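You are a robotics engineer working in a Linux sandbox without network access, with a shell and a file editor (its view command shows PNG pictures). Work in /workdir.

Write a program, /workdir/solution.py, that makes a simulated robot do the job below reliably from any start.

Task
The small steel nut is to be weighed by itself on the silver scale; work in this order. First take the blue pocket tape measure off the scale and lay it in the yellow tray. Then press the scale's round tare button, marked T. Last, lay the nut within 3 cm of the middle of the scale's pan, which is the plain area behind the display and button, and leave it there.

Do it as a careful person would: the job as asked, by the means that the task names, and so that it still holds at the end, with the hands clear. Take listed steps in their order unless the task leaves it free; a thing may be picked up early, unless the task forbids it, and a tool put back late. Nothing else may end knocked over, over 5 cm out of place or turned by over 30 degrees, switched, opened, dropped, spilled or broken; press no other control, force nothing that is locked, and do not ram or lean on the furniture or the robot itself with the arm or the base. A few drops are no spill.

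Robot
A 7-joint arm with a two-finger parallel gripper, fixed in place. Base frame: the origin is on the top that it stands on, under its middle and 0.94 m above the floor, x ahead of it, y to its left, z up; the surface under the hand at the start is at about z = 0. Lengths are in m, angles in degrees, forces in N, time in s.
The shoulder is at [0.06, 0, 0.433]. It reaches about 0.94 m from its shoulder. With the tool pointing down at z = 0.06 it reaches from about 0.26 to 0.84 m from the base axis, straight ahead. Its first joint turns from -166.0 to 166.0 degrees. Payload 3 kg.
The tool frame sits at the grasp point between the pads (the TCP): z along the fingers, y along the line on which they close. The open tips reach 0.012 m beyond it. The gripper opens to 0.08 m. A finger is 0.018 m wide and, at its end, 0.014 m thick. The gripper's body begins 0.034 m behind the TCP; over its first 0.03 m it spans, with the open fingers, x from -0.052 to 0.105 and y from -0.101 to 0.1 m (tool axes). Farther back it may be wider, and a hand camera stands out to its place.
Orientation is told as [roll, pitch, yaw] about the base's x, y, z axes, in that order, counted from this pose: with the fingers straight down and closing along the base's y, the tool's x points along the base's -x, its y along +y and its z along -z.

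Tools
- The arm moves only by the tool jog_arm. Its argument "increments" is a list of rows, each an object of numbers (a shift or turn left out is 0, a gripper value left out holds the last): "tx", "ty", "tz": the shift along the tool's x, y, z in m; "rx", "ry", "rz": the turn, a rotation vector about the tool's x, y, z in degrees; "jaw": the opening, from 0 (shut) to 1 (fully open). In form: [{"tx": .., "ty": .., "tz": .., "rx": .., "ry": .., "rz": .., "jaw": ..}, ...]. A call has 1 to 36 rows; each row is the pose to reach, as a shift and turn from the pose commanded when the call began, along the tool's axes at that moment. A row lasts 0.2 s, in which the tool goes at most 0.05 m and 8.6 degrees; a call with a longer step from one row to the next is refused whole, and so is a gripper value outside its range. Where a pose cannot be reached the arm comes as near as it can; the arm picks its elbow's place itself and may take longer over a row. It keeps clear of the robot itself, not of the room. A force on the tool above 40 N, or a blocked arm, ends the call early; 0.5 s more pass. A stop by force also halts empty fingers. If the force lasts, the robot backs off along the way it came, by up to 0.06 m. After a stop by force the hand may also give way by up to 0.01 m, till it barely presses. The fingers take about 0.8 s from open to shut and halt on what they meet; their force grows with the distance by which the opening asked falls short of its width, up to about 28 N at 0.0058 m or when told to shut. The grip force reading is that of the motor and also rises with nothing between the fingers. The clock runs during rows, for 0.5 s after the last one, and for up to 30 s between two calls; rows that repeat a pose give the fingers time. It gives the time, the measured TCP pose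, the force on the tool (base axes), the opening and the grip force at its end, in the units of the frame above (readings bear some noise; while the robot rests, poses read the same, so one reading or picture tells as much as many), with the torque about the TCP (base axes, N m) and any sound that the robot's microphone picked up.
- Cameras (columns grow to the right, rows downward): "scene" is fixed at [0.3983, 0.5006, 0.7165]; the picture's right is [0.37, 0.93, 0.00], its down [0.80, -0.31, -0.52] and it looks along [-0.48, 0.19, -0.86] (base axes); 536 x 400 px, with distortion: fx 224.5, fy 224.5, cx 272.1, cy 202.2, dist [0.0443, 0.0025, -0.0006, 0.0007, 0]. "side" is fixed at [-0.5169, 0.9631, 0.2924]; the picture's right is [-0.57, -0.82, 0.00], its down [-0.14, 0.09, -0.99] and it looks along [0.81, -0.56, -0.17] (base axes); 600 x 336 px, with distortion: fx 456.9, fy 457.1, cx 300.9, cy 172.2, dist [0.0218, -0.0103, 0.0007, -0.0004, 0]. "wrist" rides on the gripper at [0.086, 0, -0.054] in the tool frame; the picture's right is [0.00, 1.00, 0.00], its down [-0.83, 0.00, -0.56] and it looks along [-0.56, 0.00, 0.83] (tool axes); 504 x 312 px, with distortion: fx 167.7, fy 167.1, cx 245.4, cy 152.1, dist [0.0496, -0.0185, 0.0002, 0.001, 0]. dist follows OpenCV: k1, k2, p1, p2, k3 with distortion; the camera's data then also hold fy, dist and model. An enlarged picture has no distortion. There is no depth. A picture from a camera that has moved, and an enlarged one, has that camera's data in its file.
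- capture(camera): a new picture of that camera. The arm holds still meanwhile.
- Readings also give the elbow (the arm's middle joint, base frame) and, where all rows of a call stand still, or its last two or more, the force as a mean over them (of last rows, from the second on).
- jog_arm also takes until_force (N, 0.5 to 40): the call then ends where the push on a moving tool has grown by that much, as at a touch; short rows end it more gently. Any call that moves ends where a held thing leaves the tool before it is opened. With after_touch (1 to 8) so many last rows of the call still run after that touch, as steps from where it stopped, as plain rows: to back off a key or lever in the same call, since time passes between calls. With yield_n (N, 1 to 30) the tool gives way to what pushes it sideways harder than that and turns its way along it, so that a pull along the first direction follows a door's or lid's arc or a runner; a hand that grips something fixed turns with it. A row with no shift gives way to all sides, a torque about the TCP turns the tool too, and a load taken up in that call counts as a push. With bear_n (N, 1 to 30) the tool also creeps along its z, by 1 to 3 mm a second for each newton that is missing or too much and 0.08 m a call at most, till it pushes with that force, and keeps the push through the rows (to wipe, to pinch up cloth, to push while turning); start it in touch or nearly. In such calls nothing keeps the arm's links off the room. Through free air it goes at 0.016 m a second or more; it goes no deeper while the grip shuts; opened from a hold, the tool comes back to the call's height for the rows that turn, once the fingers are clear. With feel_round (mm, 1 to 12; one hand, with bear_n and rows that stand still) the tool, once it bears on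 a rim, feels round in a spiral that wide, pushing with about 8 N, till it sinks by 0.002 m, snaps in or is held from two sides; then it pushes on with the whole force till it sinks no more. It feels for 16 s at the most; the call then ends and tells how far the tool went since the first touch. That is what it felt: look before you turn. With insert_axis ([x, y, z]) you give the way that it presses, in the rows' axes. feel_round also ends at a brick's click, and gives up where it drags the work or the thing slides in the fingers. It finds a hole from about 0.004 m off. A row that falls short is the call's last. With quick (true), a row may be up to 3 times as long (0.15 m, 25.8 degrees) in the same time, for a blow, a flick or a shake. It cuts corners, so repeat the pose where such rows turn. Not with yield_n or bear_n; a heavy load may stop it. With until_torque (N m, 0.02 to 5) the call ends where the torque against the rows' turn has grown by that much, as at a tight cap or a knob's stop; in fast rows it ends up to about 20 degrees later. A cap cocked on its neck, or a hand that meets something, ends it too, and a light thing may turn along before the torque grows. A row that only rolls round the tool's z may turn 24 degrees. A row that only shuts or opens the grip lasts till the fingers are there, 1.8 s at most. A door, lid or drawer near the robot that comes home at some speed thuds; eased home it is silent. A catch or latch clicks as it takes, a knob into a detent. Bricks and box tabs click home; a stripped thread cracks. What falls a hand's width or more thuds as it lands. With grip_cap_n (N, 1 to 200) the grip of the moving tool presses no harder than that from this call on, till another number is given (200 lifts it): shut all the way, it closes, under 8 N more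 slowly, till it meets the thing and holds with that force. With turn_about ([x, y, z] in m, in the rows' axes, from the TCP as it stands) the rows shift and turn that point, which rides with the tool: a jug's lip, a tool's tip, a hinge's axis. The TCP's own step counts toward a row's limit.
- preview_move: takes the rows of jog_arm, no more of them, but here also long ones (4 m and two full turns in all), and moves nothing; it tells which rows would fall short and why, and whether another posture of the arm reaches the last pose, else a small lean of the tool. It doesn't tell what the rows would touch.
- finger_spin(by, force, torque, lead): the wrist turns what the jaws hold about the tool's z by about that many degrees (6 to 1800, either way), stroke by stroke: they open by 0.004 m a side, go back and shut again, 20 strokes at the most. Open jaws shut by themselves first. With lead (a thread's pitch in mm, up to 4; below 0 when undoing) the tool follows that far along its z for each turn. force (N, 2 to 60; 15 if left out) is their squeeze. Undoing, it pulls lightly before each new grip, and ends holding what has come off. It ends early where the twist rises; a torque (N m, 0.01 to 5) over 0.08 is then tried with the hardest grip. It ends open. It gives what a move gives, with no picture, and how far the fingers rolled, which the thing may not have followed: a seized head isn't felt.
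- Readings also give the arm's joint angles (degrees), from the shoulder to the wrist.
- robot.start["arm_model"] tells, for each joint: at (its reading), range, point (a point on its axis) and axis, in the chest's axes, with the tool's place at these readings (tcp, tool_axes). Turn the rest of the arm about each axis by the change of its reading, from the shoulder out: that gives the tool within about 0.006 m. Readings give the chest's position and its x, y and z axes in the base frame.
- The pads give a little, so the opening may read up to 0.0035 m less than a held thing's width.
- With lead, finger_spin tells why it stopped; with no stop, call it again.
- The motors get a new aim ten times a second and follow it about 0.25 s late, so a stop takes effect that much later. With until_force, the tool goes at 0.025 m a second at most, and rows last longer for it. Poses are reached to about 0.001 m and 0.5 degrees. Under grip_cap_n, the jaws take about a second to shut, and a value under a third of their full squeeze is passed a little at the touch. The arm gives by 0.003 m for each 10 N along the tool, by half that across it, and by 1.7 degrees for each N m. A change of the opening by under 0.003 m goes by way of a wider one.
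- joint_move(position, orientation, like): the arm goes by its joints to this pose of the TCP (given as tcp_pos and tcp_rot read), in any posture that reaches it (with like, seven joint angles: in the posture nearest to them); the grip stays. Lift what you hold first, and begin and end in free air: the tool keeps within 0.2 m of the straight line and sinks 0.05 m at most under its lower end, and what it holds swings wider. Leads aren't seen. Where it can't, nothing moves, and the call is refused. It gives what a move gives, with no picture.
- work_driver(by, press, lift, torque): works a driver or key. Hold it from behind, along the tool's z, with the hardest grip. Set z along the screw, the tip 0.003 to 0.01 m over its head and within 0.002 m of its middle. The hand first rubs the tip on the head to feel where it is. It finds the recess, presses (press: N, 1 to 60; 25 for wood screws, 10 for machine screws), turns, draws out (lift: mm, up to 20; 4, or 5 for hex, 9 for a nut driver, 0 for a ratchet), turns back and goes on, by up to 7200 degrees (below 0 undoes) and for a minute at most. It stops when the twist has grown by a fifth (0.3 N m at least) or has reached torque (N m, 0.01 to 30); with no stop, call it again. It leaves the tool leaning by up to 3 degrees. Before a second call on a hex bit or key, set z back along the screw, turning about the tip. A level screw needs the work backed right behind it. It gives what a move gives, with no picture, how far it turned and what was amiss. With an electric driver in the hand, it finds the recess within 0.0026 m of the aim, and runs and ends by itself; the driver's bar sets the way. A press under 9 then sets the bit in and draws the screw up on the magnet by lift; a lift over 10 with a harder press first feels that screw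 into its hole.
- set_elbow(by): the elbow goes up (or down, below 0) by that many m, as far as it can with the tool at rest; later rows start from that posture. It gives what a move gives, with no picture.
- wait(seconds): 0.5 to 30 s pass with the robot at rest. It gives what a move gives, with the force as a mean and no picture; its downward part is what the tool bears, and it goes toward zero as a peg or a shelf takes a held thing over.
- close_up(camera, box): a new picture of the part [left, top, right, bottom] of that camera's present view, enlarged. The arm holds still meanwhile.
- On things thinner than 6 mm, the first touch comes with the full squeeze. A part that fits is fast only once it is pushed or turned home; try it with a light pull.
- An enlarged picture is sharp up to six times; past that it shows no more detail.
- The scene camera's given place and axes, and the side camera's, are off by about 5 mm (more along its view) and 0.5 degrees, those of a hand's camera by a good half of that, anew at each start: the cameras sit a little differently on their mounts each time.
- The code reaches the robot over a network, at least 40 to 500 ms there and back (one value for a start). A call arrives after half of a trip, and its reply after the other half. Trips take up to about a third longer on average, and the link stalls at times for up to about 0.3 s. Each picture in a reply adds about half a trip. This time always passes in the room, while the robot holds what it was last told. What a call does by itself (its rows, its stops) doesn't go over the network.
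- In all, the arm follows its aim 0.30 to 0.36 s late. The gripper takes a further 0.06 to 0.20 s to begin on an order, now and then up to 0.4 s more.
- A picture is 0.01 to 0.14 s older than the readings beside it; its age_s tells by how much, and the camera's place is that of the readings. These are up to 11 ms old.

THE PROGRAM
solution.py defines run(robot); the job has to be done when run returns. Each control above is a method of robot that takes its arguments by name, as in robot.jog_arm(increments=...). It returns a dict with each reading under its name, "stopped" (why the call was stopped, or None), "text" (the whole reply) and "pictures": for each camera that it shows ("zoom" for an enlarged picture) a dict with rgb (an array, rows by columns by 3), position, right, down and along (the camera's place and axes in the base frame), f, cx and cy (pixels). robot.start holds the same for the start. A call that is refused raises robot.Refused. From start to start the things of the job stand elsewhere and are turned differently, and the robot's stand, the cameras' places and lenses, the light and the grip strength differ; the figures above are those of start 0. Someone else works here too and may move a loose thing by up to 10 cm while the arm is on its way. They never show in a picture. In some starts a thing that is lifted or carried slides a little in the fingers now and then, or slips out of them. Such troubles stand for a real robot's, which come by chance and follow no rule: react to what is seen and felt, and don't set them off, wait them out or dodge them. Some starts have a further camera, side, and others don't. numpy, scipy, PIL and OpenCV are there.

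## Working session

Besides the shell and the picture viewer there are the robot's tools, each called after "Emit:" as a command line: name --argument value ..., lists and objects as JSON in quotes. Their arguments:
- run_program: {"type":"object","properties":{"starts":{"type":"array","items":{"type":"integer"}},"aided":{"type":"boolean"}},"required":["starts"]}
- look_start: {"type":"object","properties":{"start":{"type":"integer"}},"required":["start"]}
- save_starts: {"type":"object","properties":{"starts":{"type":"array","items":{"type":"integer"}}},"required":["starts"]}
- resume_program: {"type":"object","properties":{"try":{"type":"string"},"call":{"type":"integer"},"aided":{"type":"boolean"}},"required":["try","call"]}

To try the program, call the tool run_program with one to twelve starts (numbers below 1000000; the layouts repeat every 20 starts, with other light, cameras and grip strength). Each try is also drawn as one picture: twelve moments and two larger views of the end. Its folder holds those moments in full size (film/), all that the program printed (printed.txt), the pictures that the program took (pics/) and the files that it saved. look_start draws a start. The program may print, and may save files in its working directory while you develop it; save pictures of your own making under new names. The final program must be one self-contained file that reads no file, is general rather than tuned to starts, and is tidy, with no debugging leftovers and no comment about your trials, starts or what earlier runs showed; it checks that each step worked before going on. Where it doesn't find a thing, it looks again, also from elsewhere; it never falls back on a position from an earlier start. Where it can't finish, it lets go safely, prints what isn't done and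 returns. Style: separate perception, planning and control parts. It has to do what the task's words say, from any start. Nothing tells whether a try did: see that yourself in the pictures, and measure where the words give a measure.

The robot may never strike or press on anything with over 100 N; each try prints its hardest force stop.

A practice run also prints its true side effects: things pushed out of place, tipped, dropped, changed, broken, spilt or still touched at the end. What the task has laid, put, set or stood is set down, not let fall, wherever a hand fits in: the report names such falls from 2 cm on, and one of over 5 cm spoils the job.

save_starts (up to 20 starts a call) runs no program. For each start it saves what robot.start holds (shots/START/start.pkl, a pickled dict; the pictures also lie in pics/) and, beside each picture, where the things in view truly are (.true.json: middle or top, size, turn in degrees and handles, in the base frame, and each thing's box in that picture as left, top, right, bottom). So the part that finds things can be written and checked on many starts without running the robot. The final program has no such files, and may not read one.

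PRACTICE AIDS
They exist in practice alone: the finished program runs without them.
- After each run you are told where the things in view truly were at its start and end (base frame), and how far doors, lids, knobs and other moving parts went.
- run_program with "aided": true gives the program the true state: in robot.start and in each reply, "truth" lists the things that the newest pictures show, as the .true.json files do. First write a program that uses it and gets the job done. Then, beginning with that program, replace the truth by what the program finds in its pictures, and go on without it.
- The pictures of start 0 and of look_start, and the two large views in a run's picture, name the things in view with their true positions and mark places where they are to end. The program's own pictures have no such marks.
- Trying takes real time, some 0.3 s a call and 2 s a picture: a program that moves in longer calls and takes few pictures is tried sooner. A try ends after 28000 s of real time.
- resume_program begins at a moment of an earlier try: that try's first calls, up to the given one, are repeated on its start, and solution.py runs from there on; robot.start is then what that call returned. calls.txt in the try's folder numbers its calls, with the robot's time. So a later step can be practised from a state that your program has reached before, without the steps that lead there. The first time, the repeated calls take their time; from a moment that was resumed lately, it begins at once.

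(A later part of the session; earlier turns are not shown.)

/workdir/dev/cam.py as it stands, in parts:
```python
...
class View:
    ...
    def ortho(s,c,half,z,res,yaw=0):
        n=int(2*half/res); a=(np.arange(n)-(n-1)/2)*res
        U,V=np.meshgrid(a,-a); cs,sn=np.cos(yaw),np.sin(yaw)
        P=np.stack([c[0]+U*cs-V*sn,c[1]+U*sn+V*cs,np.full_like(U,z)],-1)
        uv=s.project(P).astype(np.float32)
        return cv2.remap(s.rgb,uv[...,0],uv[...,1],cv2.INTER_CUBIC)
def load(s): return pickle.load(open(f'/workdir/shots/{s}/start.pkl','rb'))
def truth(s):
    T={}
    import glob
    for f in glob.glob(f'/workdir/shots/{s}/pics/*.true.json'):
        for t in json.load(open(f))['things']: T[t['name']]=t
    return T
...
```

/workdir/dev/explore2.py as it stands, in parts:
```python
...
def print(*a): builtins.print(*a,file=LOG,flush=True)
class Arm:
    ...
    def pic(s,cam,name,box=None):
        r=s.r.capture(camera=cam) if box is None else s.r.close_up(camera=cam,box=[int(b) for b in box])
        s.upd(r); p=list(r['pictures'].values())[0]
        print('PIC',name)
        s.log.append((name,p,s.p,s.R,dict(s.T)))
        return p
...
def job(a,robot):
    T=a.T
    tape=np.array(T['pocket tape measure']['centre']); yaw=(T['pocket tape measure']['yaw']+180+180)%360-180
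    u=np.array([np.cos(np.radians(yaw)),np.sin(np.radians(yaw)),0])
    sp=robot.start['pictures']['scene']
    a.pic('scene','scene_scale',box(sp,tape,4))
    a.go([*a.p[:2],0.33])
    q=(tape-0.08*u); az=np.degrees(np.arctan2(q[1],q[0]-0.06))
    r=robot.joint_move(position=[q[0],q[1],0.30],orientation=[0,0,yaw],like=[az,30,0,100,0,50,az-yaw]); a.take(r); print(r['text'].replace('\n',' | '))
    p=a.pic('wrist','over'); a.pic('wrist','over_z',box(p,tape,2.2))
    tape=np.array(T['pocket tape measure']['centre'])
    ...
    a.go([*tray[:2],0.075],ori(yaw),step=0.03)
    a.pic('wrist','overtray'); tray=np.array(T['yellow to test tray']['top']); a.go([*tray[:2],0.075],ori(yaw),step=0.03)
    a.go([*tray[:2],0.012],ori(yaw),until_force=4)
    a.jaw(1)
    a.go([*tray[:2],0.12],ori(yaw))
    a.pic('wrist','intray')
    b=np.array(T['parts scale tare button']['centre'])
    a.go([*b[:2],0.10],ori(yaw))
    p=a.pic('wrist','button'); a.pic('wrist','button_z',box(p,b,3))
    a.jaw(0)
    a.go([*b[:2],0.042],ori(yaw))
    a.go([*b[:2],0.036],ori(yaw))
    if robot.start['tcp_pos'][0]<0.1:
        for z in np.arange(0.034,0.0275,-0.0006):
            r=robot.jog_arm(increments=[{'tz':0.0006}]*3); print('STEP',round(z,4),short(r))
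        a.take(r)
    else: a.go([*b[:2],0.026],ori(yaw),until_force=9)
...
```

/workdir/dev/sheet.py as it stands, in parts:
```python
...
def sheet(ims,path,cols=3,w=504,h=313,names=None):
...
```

View /workdir/dev/v/a.png

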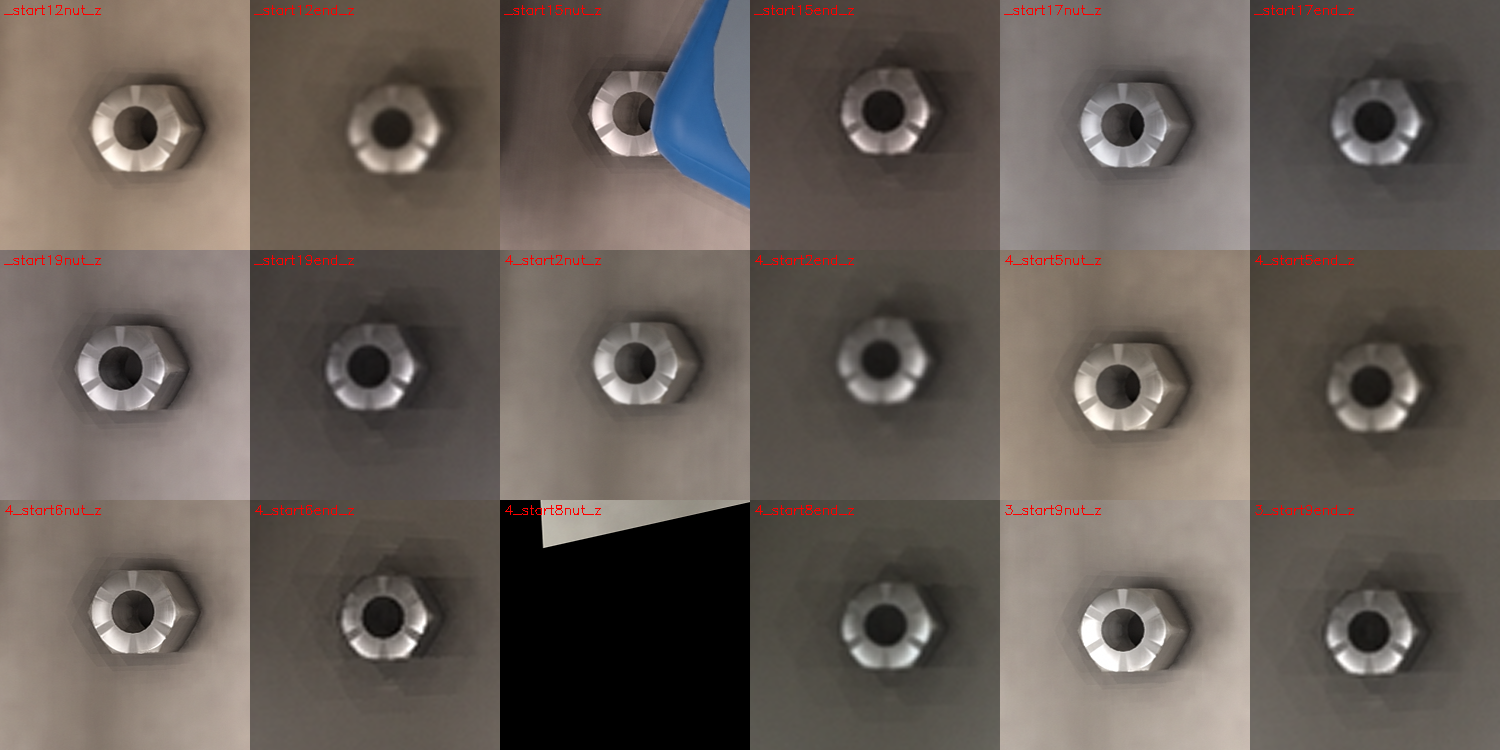

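View /workdir/dev/v/b.png

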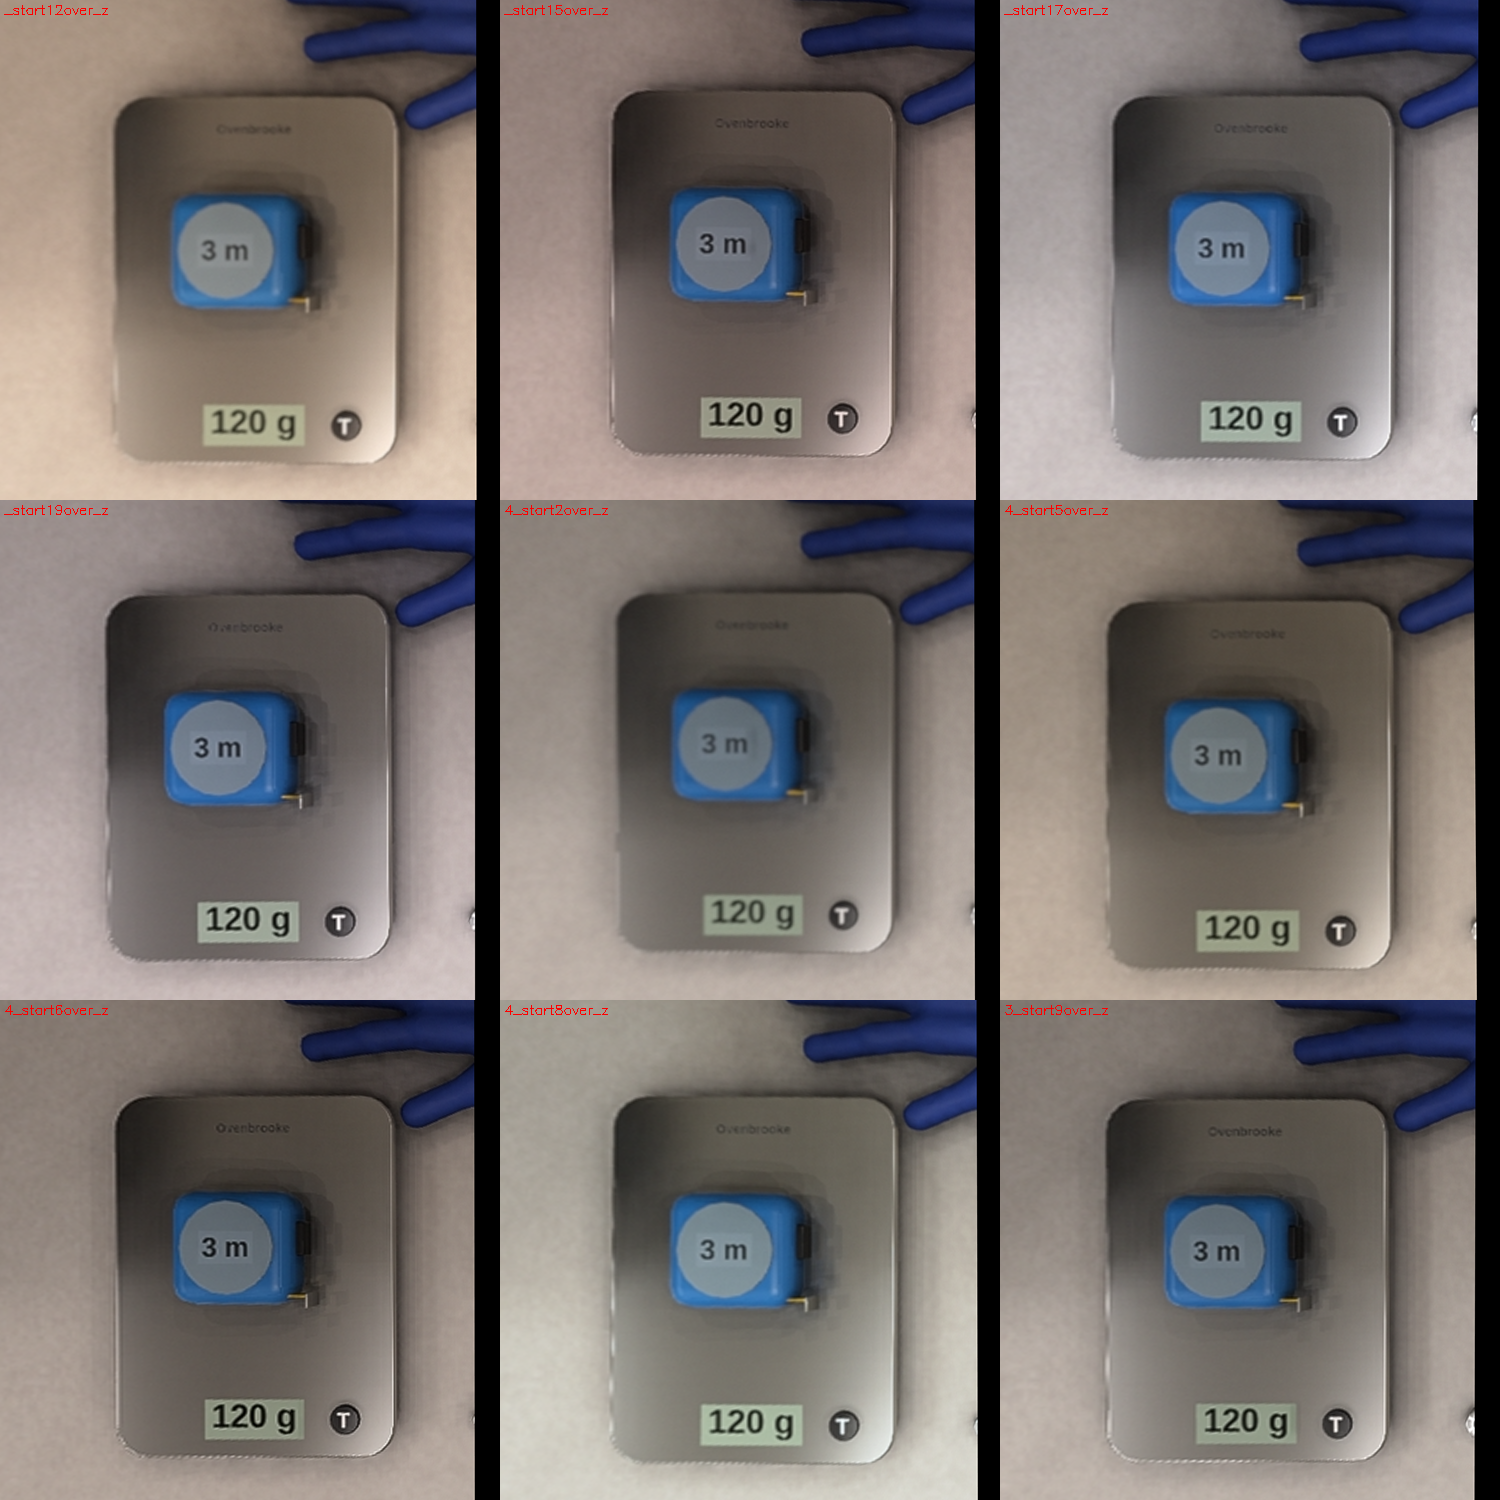

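```bash
cd /workdir/dev && cat > col.py <<'E'
from cam import *; from sheet import sheet
import pickle,glob,os
import matplotlib; matplotlib.use('Agg'); import matplotlib.pyplot as plt
def chroma(rgb):
    L=np.log(cv2.GaussianBlur(rgb.astype(np.float32),(0,0),0.7)+10); c=np.dstack([L[...,0]-L[...,1],L[...,2]-L[...,1]])
    g=(np.abs(c).max(-1)<0.3)&(rgb.min(-1)>50)&(rgb.max(-1)<250); w=np.median(c[g],0); return c-w,w
S=sorted(int(s) for s in os.listdir('../shots'))
fig,ax=plt.subplots(1,2,figsize=(16,8))
def loc(t,pts,z):
    a=np.radians(t['yaw']); c=np.array(t.get('centre',t.get('top')))
    pts=np.array(pts,float); return np.c_[c[0]+pts[:,0]*np.cos(a)-pts[:,1]*np.sin(a),c[1]+pts[:,0]*np.sin(a)+pts[:,1]*np.cos(a),np.full(len(pts),z)]
W=[]
for s in S:
    p=load(s)['pictures']['scene']; v=View(p); c,w=chroma(v.rgb); W.append(w)
    T={t['name']:t for t in json.load(open(glob.glob(f'../shots/{s}/pics/*scene.true.json')[0]))['things']}
    r=np.random.default_rng(s); x=c.reshape(-1,2)[r.integers(0,c.size//2,1500)]; ax[0].plot(x[:,0],x[:,1],'.',ms=1,c='gray')
    for n,col in(('pocket tape measure','b'),('yellow tray','y')):
        if n in T:
            b=T[n]['box']; x=c[max(b[1],0):b[3],max(b[0],0):b[2]].reshape(-1,2); x=x[r.integers(0,len(x),100)]; ax[0].plot(x[:,0],x[:,1],'.',ms=2,c=col,zorder=5)
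for r in sorted(glob.glob('../runs/014_*')):
    for n,p,P,R,T in pickle.load(open(r+'/log.pkl','rb')):
        if n not in('tape_z','tape_z45','intray','over_z','button_z','end_z'): continue
        c,w=chroma(p['rgb']); x=c.reshape(-1,2)[np.random.randint(0,c.size//2,2500)]; ax[1].plot(x[:,0],x[:,1],'.',ms=1,c='k')
for a in ax: a.grid(); a.set_xlim(-2,1.2); a.set_ylim(-2.2,1.7)
plt.tight_layout(); plt.savefig('v/a.png',dpi=90); W=np.array(W); print(W.min(0),W.max(0))
for l in range(20):
    ss=[s for s in S if s%20==l]; P=np.array([[*truth(s)['pocket tape measure']['centre'][:2],*truth(s)['yellow tray']['centre'][:2],truth(s)['yellow tray']['yaw']] for s in ss if 'yellow tray' in truth(s) and 'pocket tape measure' in truth(s)])
    print(l,P[0],np.ptp(P,axis=0).max(), round(np.hypot(P[0,0]-.06,P[0,1]),3))
E
python col.py
```

```text
Traceback (most recent call last):
  File "/workdir/dev/col.py", line 3, in <module>
    import matplotlib; matplotlib.use('Agg'); import matplotlib.pyplot as plt
    ^^^^^^^^^^^^^^^^^
ModuleNotFoundError: No module named 'matplotlib'
```

View /workdir/dev/v/a.png

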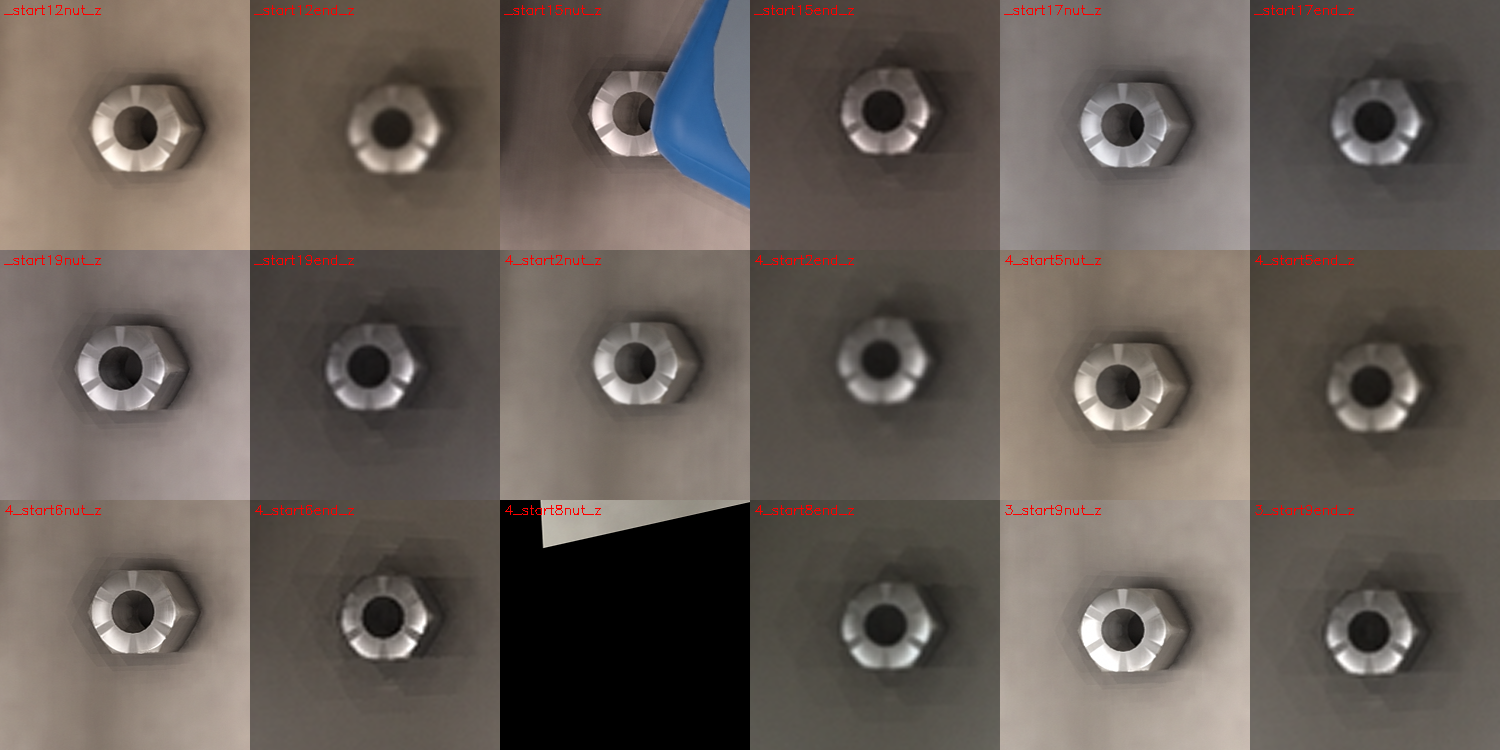

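```bash
cd /workdir/dev && python - <<'E'
import re
s=open('col.py').read()
s=s.replace("import matplotlib; matplotlib.use('Agg'); import matplotlib.pyplot as plt","""
class Ax:
    def __init__(s):
        s.im=np.full((780,640,3),255,np.uint8)
        for a in np.arange(-2,1.21,.5): cv2.line(s.im,(int((a+2)*200),0),(int((a+2)*200),780),(220,220,220)); cv2.putText(s.im,'%.1f'%a,(int((a+2)*200),775),0,.4,(0,0,0))
        for b in np.arange(-2,1.71,.5): cv2.line(s.im,(0,int((1.7-b)*200)),(640,int((1.7-b)*200)),(220,220,220)); cv2.putText(s.im,'%.1f'%b,(0,int((1.7-b)*200)),0,.4,(0,0,0))
    def plot(s,a,b,_,ms,c,zorder=0):
        s.im[np.clip(((1.7-b)*200).astype(int),0,779),np.clip(((a+2)*200).astype(int),0,639)]=dict(gray=(150,150,150),b=(255,0,0),y=(0,100,255),k=(0,0,0))[c]
""").replace("fig,ax=plt.subplots(1,2,figsize=(16,8))","ax=[Ax(),Ax()]").replace("for a in ax: a.grid(); a.set_xlim(-2,1.2); a.set_ylim(-2.2,1.7)\n","").replace("plt.tight_layout(); plt.savefig('v/a.png',dpi=90)","cv2.imwrite('v/a.png',np.hstack([a.im for a in ax]))")
open('col.py','w').write(s)
E
python col.py
```

```text
[-0.02470469 -0.14402008] [0.14529204 0.02554703]
0 [ 3.35e-01  6.79e-01  4.40e-02  4.60e-01 -5.30e+01] 0.0 0.733
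1 [   0.441    0.643    0.189    0.259 -171.   ] 0.0010000000000000009 0.747
2 [  0.441   0.643   0.156   0.556 130.   ] 0.0010000000000000009 0.747
3 [ 0.406  0.608  0.159  0.292 79.   ] 0.0010000000000000009 0.7
4 [4.05e-01 6.08e-01 3.50e-02 3.97e-01 9.80e+01] 0.0010000000000000009 0.699
5 [  0.405   0.608   0.107   0.419 -23.   ] 0.0 0.699
6 [  0.406   0.679   0.036   0.459 -21.   ] 0.0010000000000000009 0.762
7 [ 3.35e-01  6.08e-01 -6.00e-03  3.52e-01 -3.40e+01] 0.0 0.667
8 [   0.37     0.714    0.163    0.348 -114.   ] 0.0 0.778
9 [4.05e-01 6.79e-01 1.15e-01 4.82e-01 1.60e+02] 0.0010000000000000009 0.762
10 [ 4.06e-01  6.08e-01  1.90e-02  3.66e-01 -1.53e+02] 0.0010000000000000009 0.7
11 [  0.717   0.193   0.214   0.297 -26.   ] 0.0 0.685
12 [4.05e-01 6.08e-01 7.30e-02 3.49e-01 1.61e+02] 0.0 0.699
13 [0.37  0.643 0.014 0.354 0.   ] 0.0 0.714
14 [  0.667   0.193   0.179   0.277 -73.   ] 0.0 0.637
15 [  0.37    0.573   0.081   0.465 -63.   ] 0.0 0.651
16 [3.70e-01 6.43e-01 1.20e-02 3.80e-01 3.60e+01] 0.0 0.714
17 [ 0.37   0.643  0.13   0.338 55.   ] 0.0 0.714
18 [3.70e-01 7.14e-01 7.60e-02 5.72e-01 9.90e+01] 0.0 0.778
19 [ 0.717  0.193  0.318  0.289 11.   ] 0.0 0.685
```

View /workdir/dev/v/a.png

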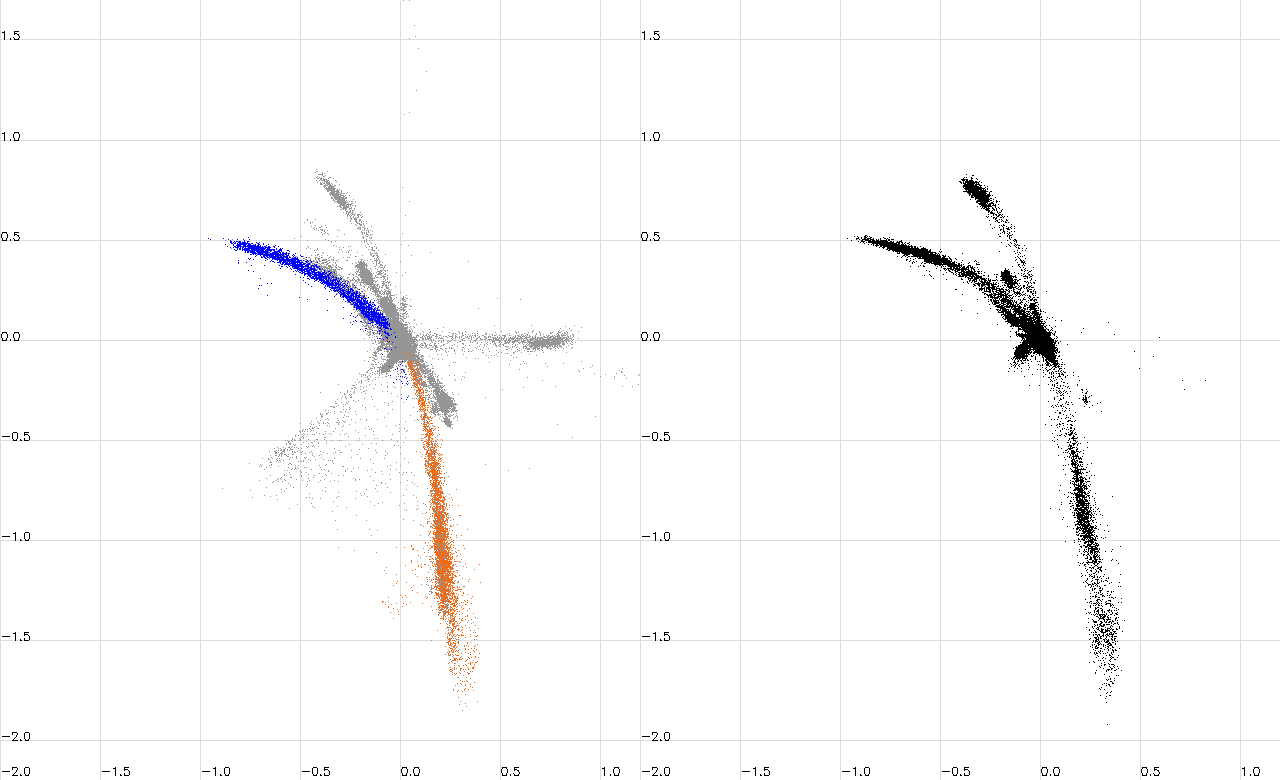

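```bash
cd /workdir/dev && python -c "
from cam import *; from sheet import sheet
import pickle,glob
ims=[];nm=[]
for r in ['../runs/014_start6','../runs/013_start9']:
    L={l[0]:l for l in pickle.load(open(r+'/log.pkl','rb'))}
    for k,t,h,z in(('tape_z','pocket tape measure',0.05,0.049),('tape_z45','pocket tape measure',0.05,0.049),('intray','yellow tray',0.1,0.035)):
        _,p,P,R,T=L[k]; v=View(p); ims.append(v.ortho(T[t]['centre'],h,z,h/250,np.radians(T[t]['yaw']))); nm.append(r[-8:]+k)
sheet(ims,'v/a.png',3,500,500,nm)
L={l[0]:l for l in pickle.load(open('../runs/013_start9/log.pkl','rb'))}
sheet([L[k][1]['rgb'] for k in ['fingers','pregrasp','held','shut','pressed','nutheld']],'v/b.png',3,504,312)
"
```

```text
Traceback (most recent call last):
  File "<string>", line 8, in <module>
    _,p,P,R,T=L[k]; v=View(p); ims.append(v.ortho(T[t]['centre'],h,z,h/250,np.radians(T[t]['yaw']))); nm.append(r[-8:]+k)
              ~^^^
KeyError: 'tape_z45'
```

View /workdir/dev/v/a.png

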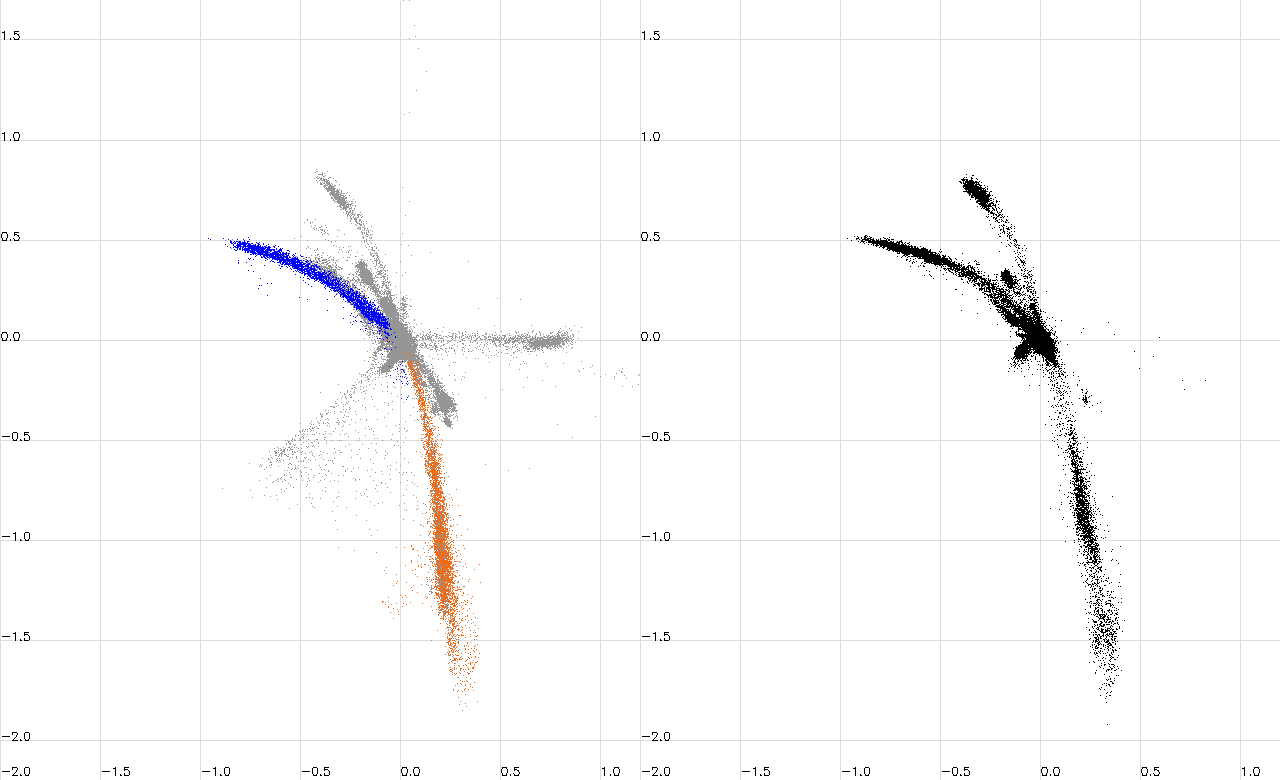

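View /workdir/dev/v/b.png

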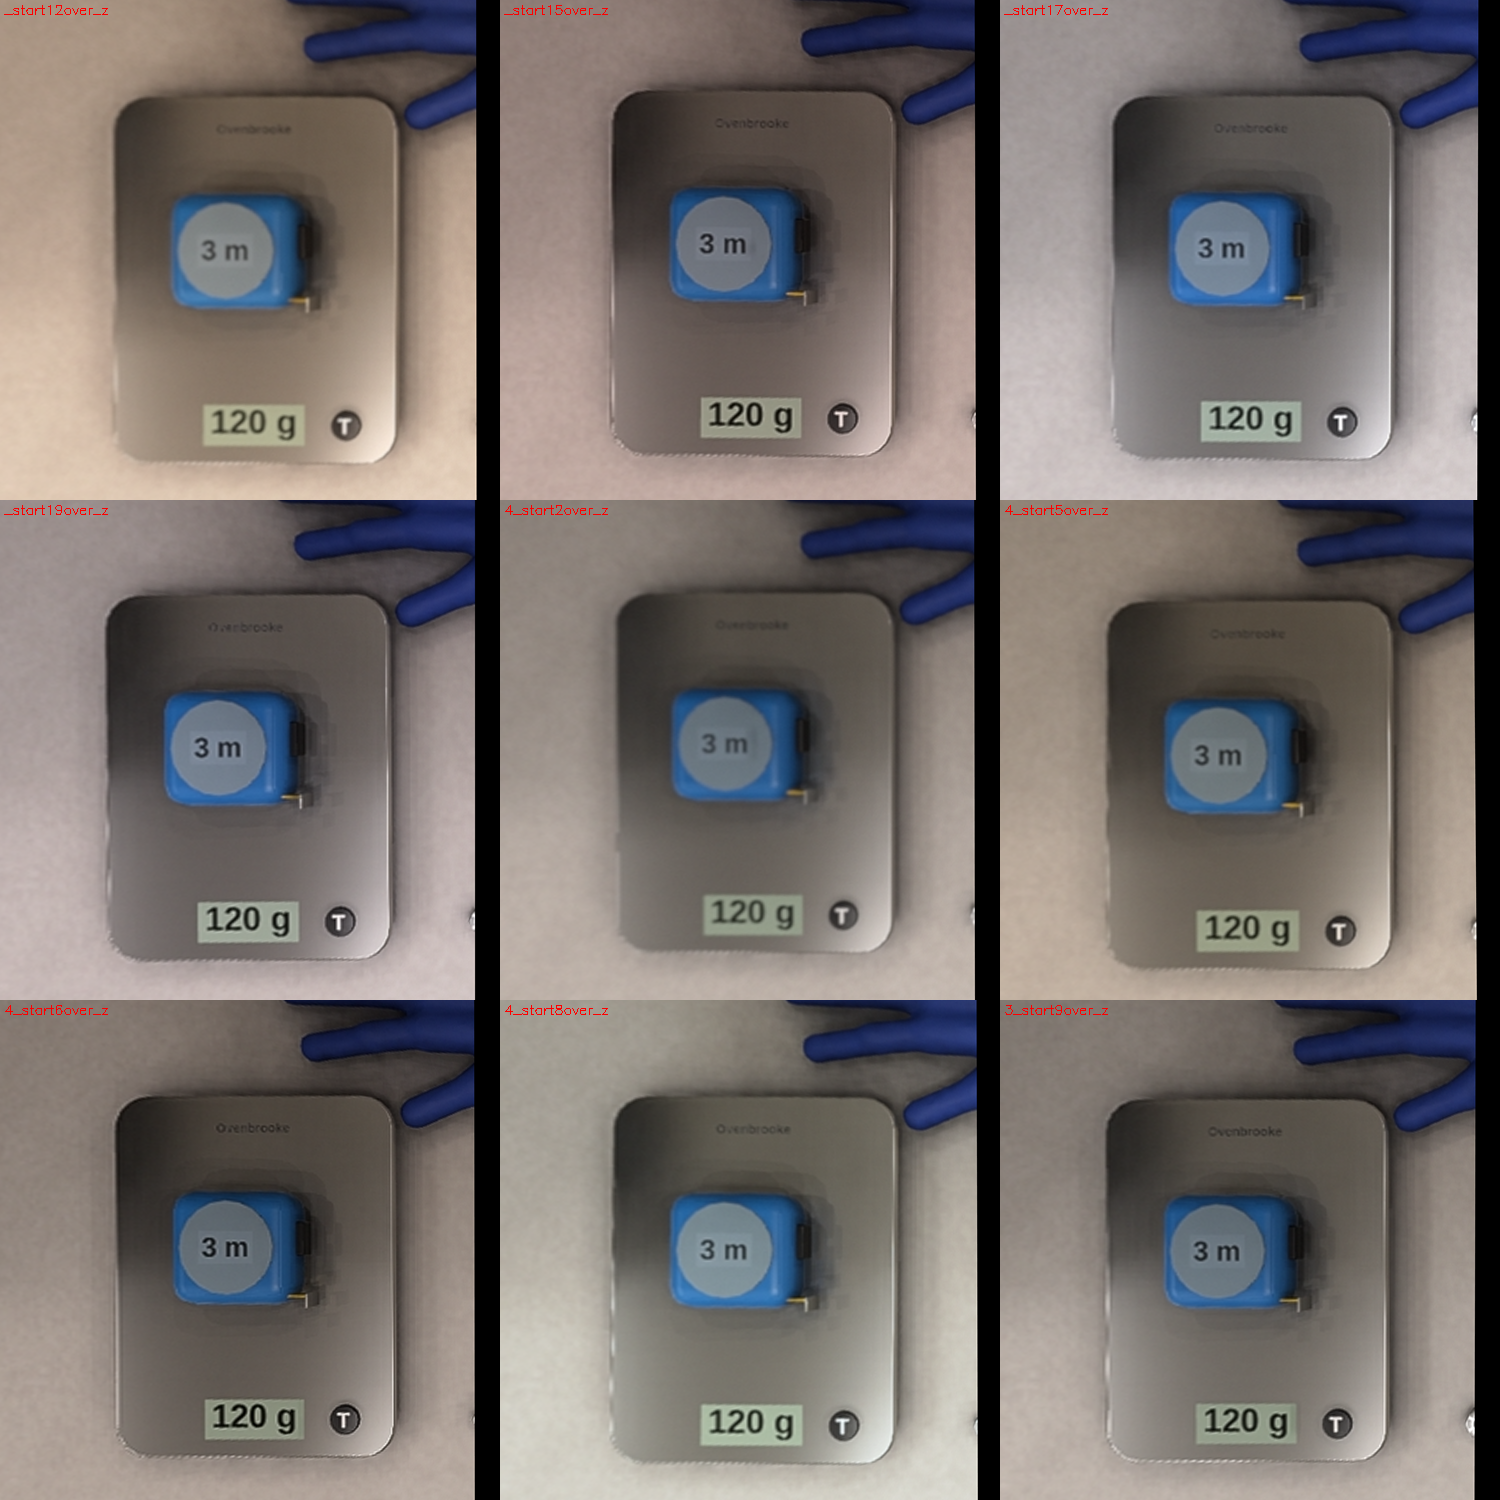

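```bash
cd /workdir/dev && python -c "
from cam import *; from sheet import sheet
import pickle,glob
ims=[];nm=[]
for r in ['../runs/014_start6']:
    L={l[0]:l for l in pickle.load(open(r+'/log.pkl','rb'))}
    for k,t,h,z in(('tape_z','pocket tape measure',0.05,0.049),('tape_z45','pocket tape measure',0.05,0.049),('intray','yellow tray',0.1,0.035)):
        _,p,P,R,T=L[k]; v=View(p); ims.append(v.ortho(T[t]['centre'],h,z,h/250,np.radians(T[t]['yaw']))); nm.append(r[-8:]+k)
L={l[0]:l for l in pickle.load(open('../runs/013_start9/log.pkl','rb'))}
sheet(ims+[L[k][1]['rgb'] for k in ['pregrasp','held','nutheld']],'v/a.png',3,500,500)
"
```

```text
(no output)
```

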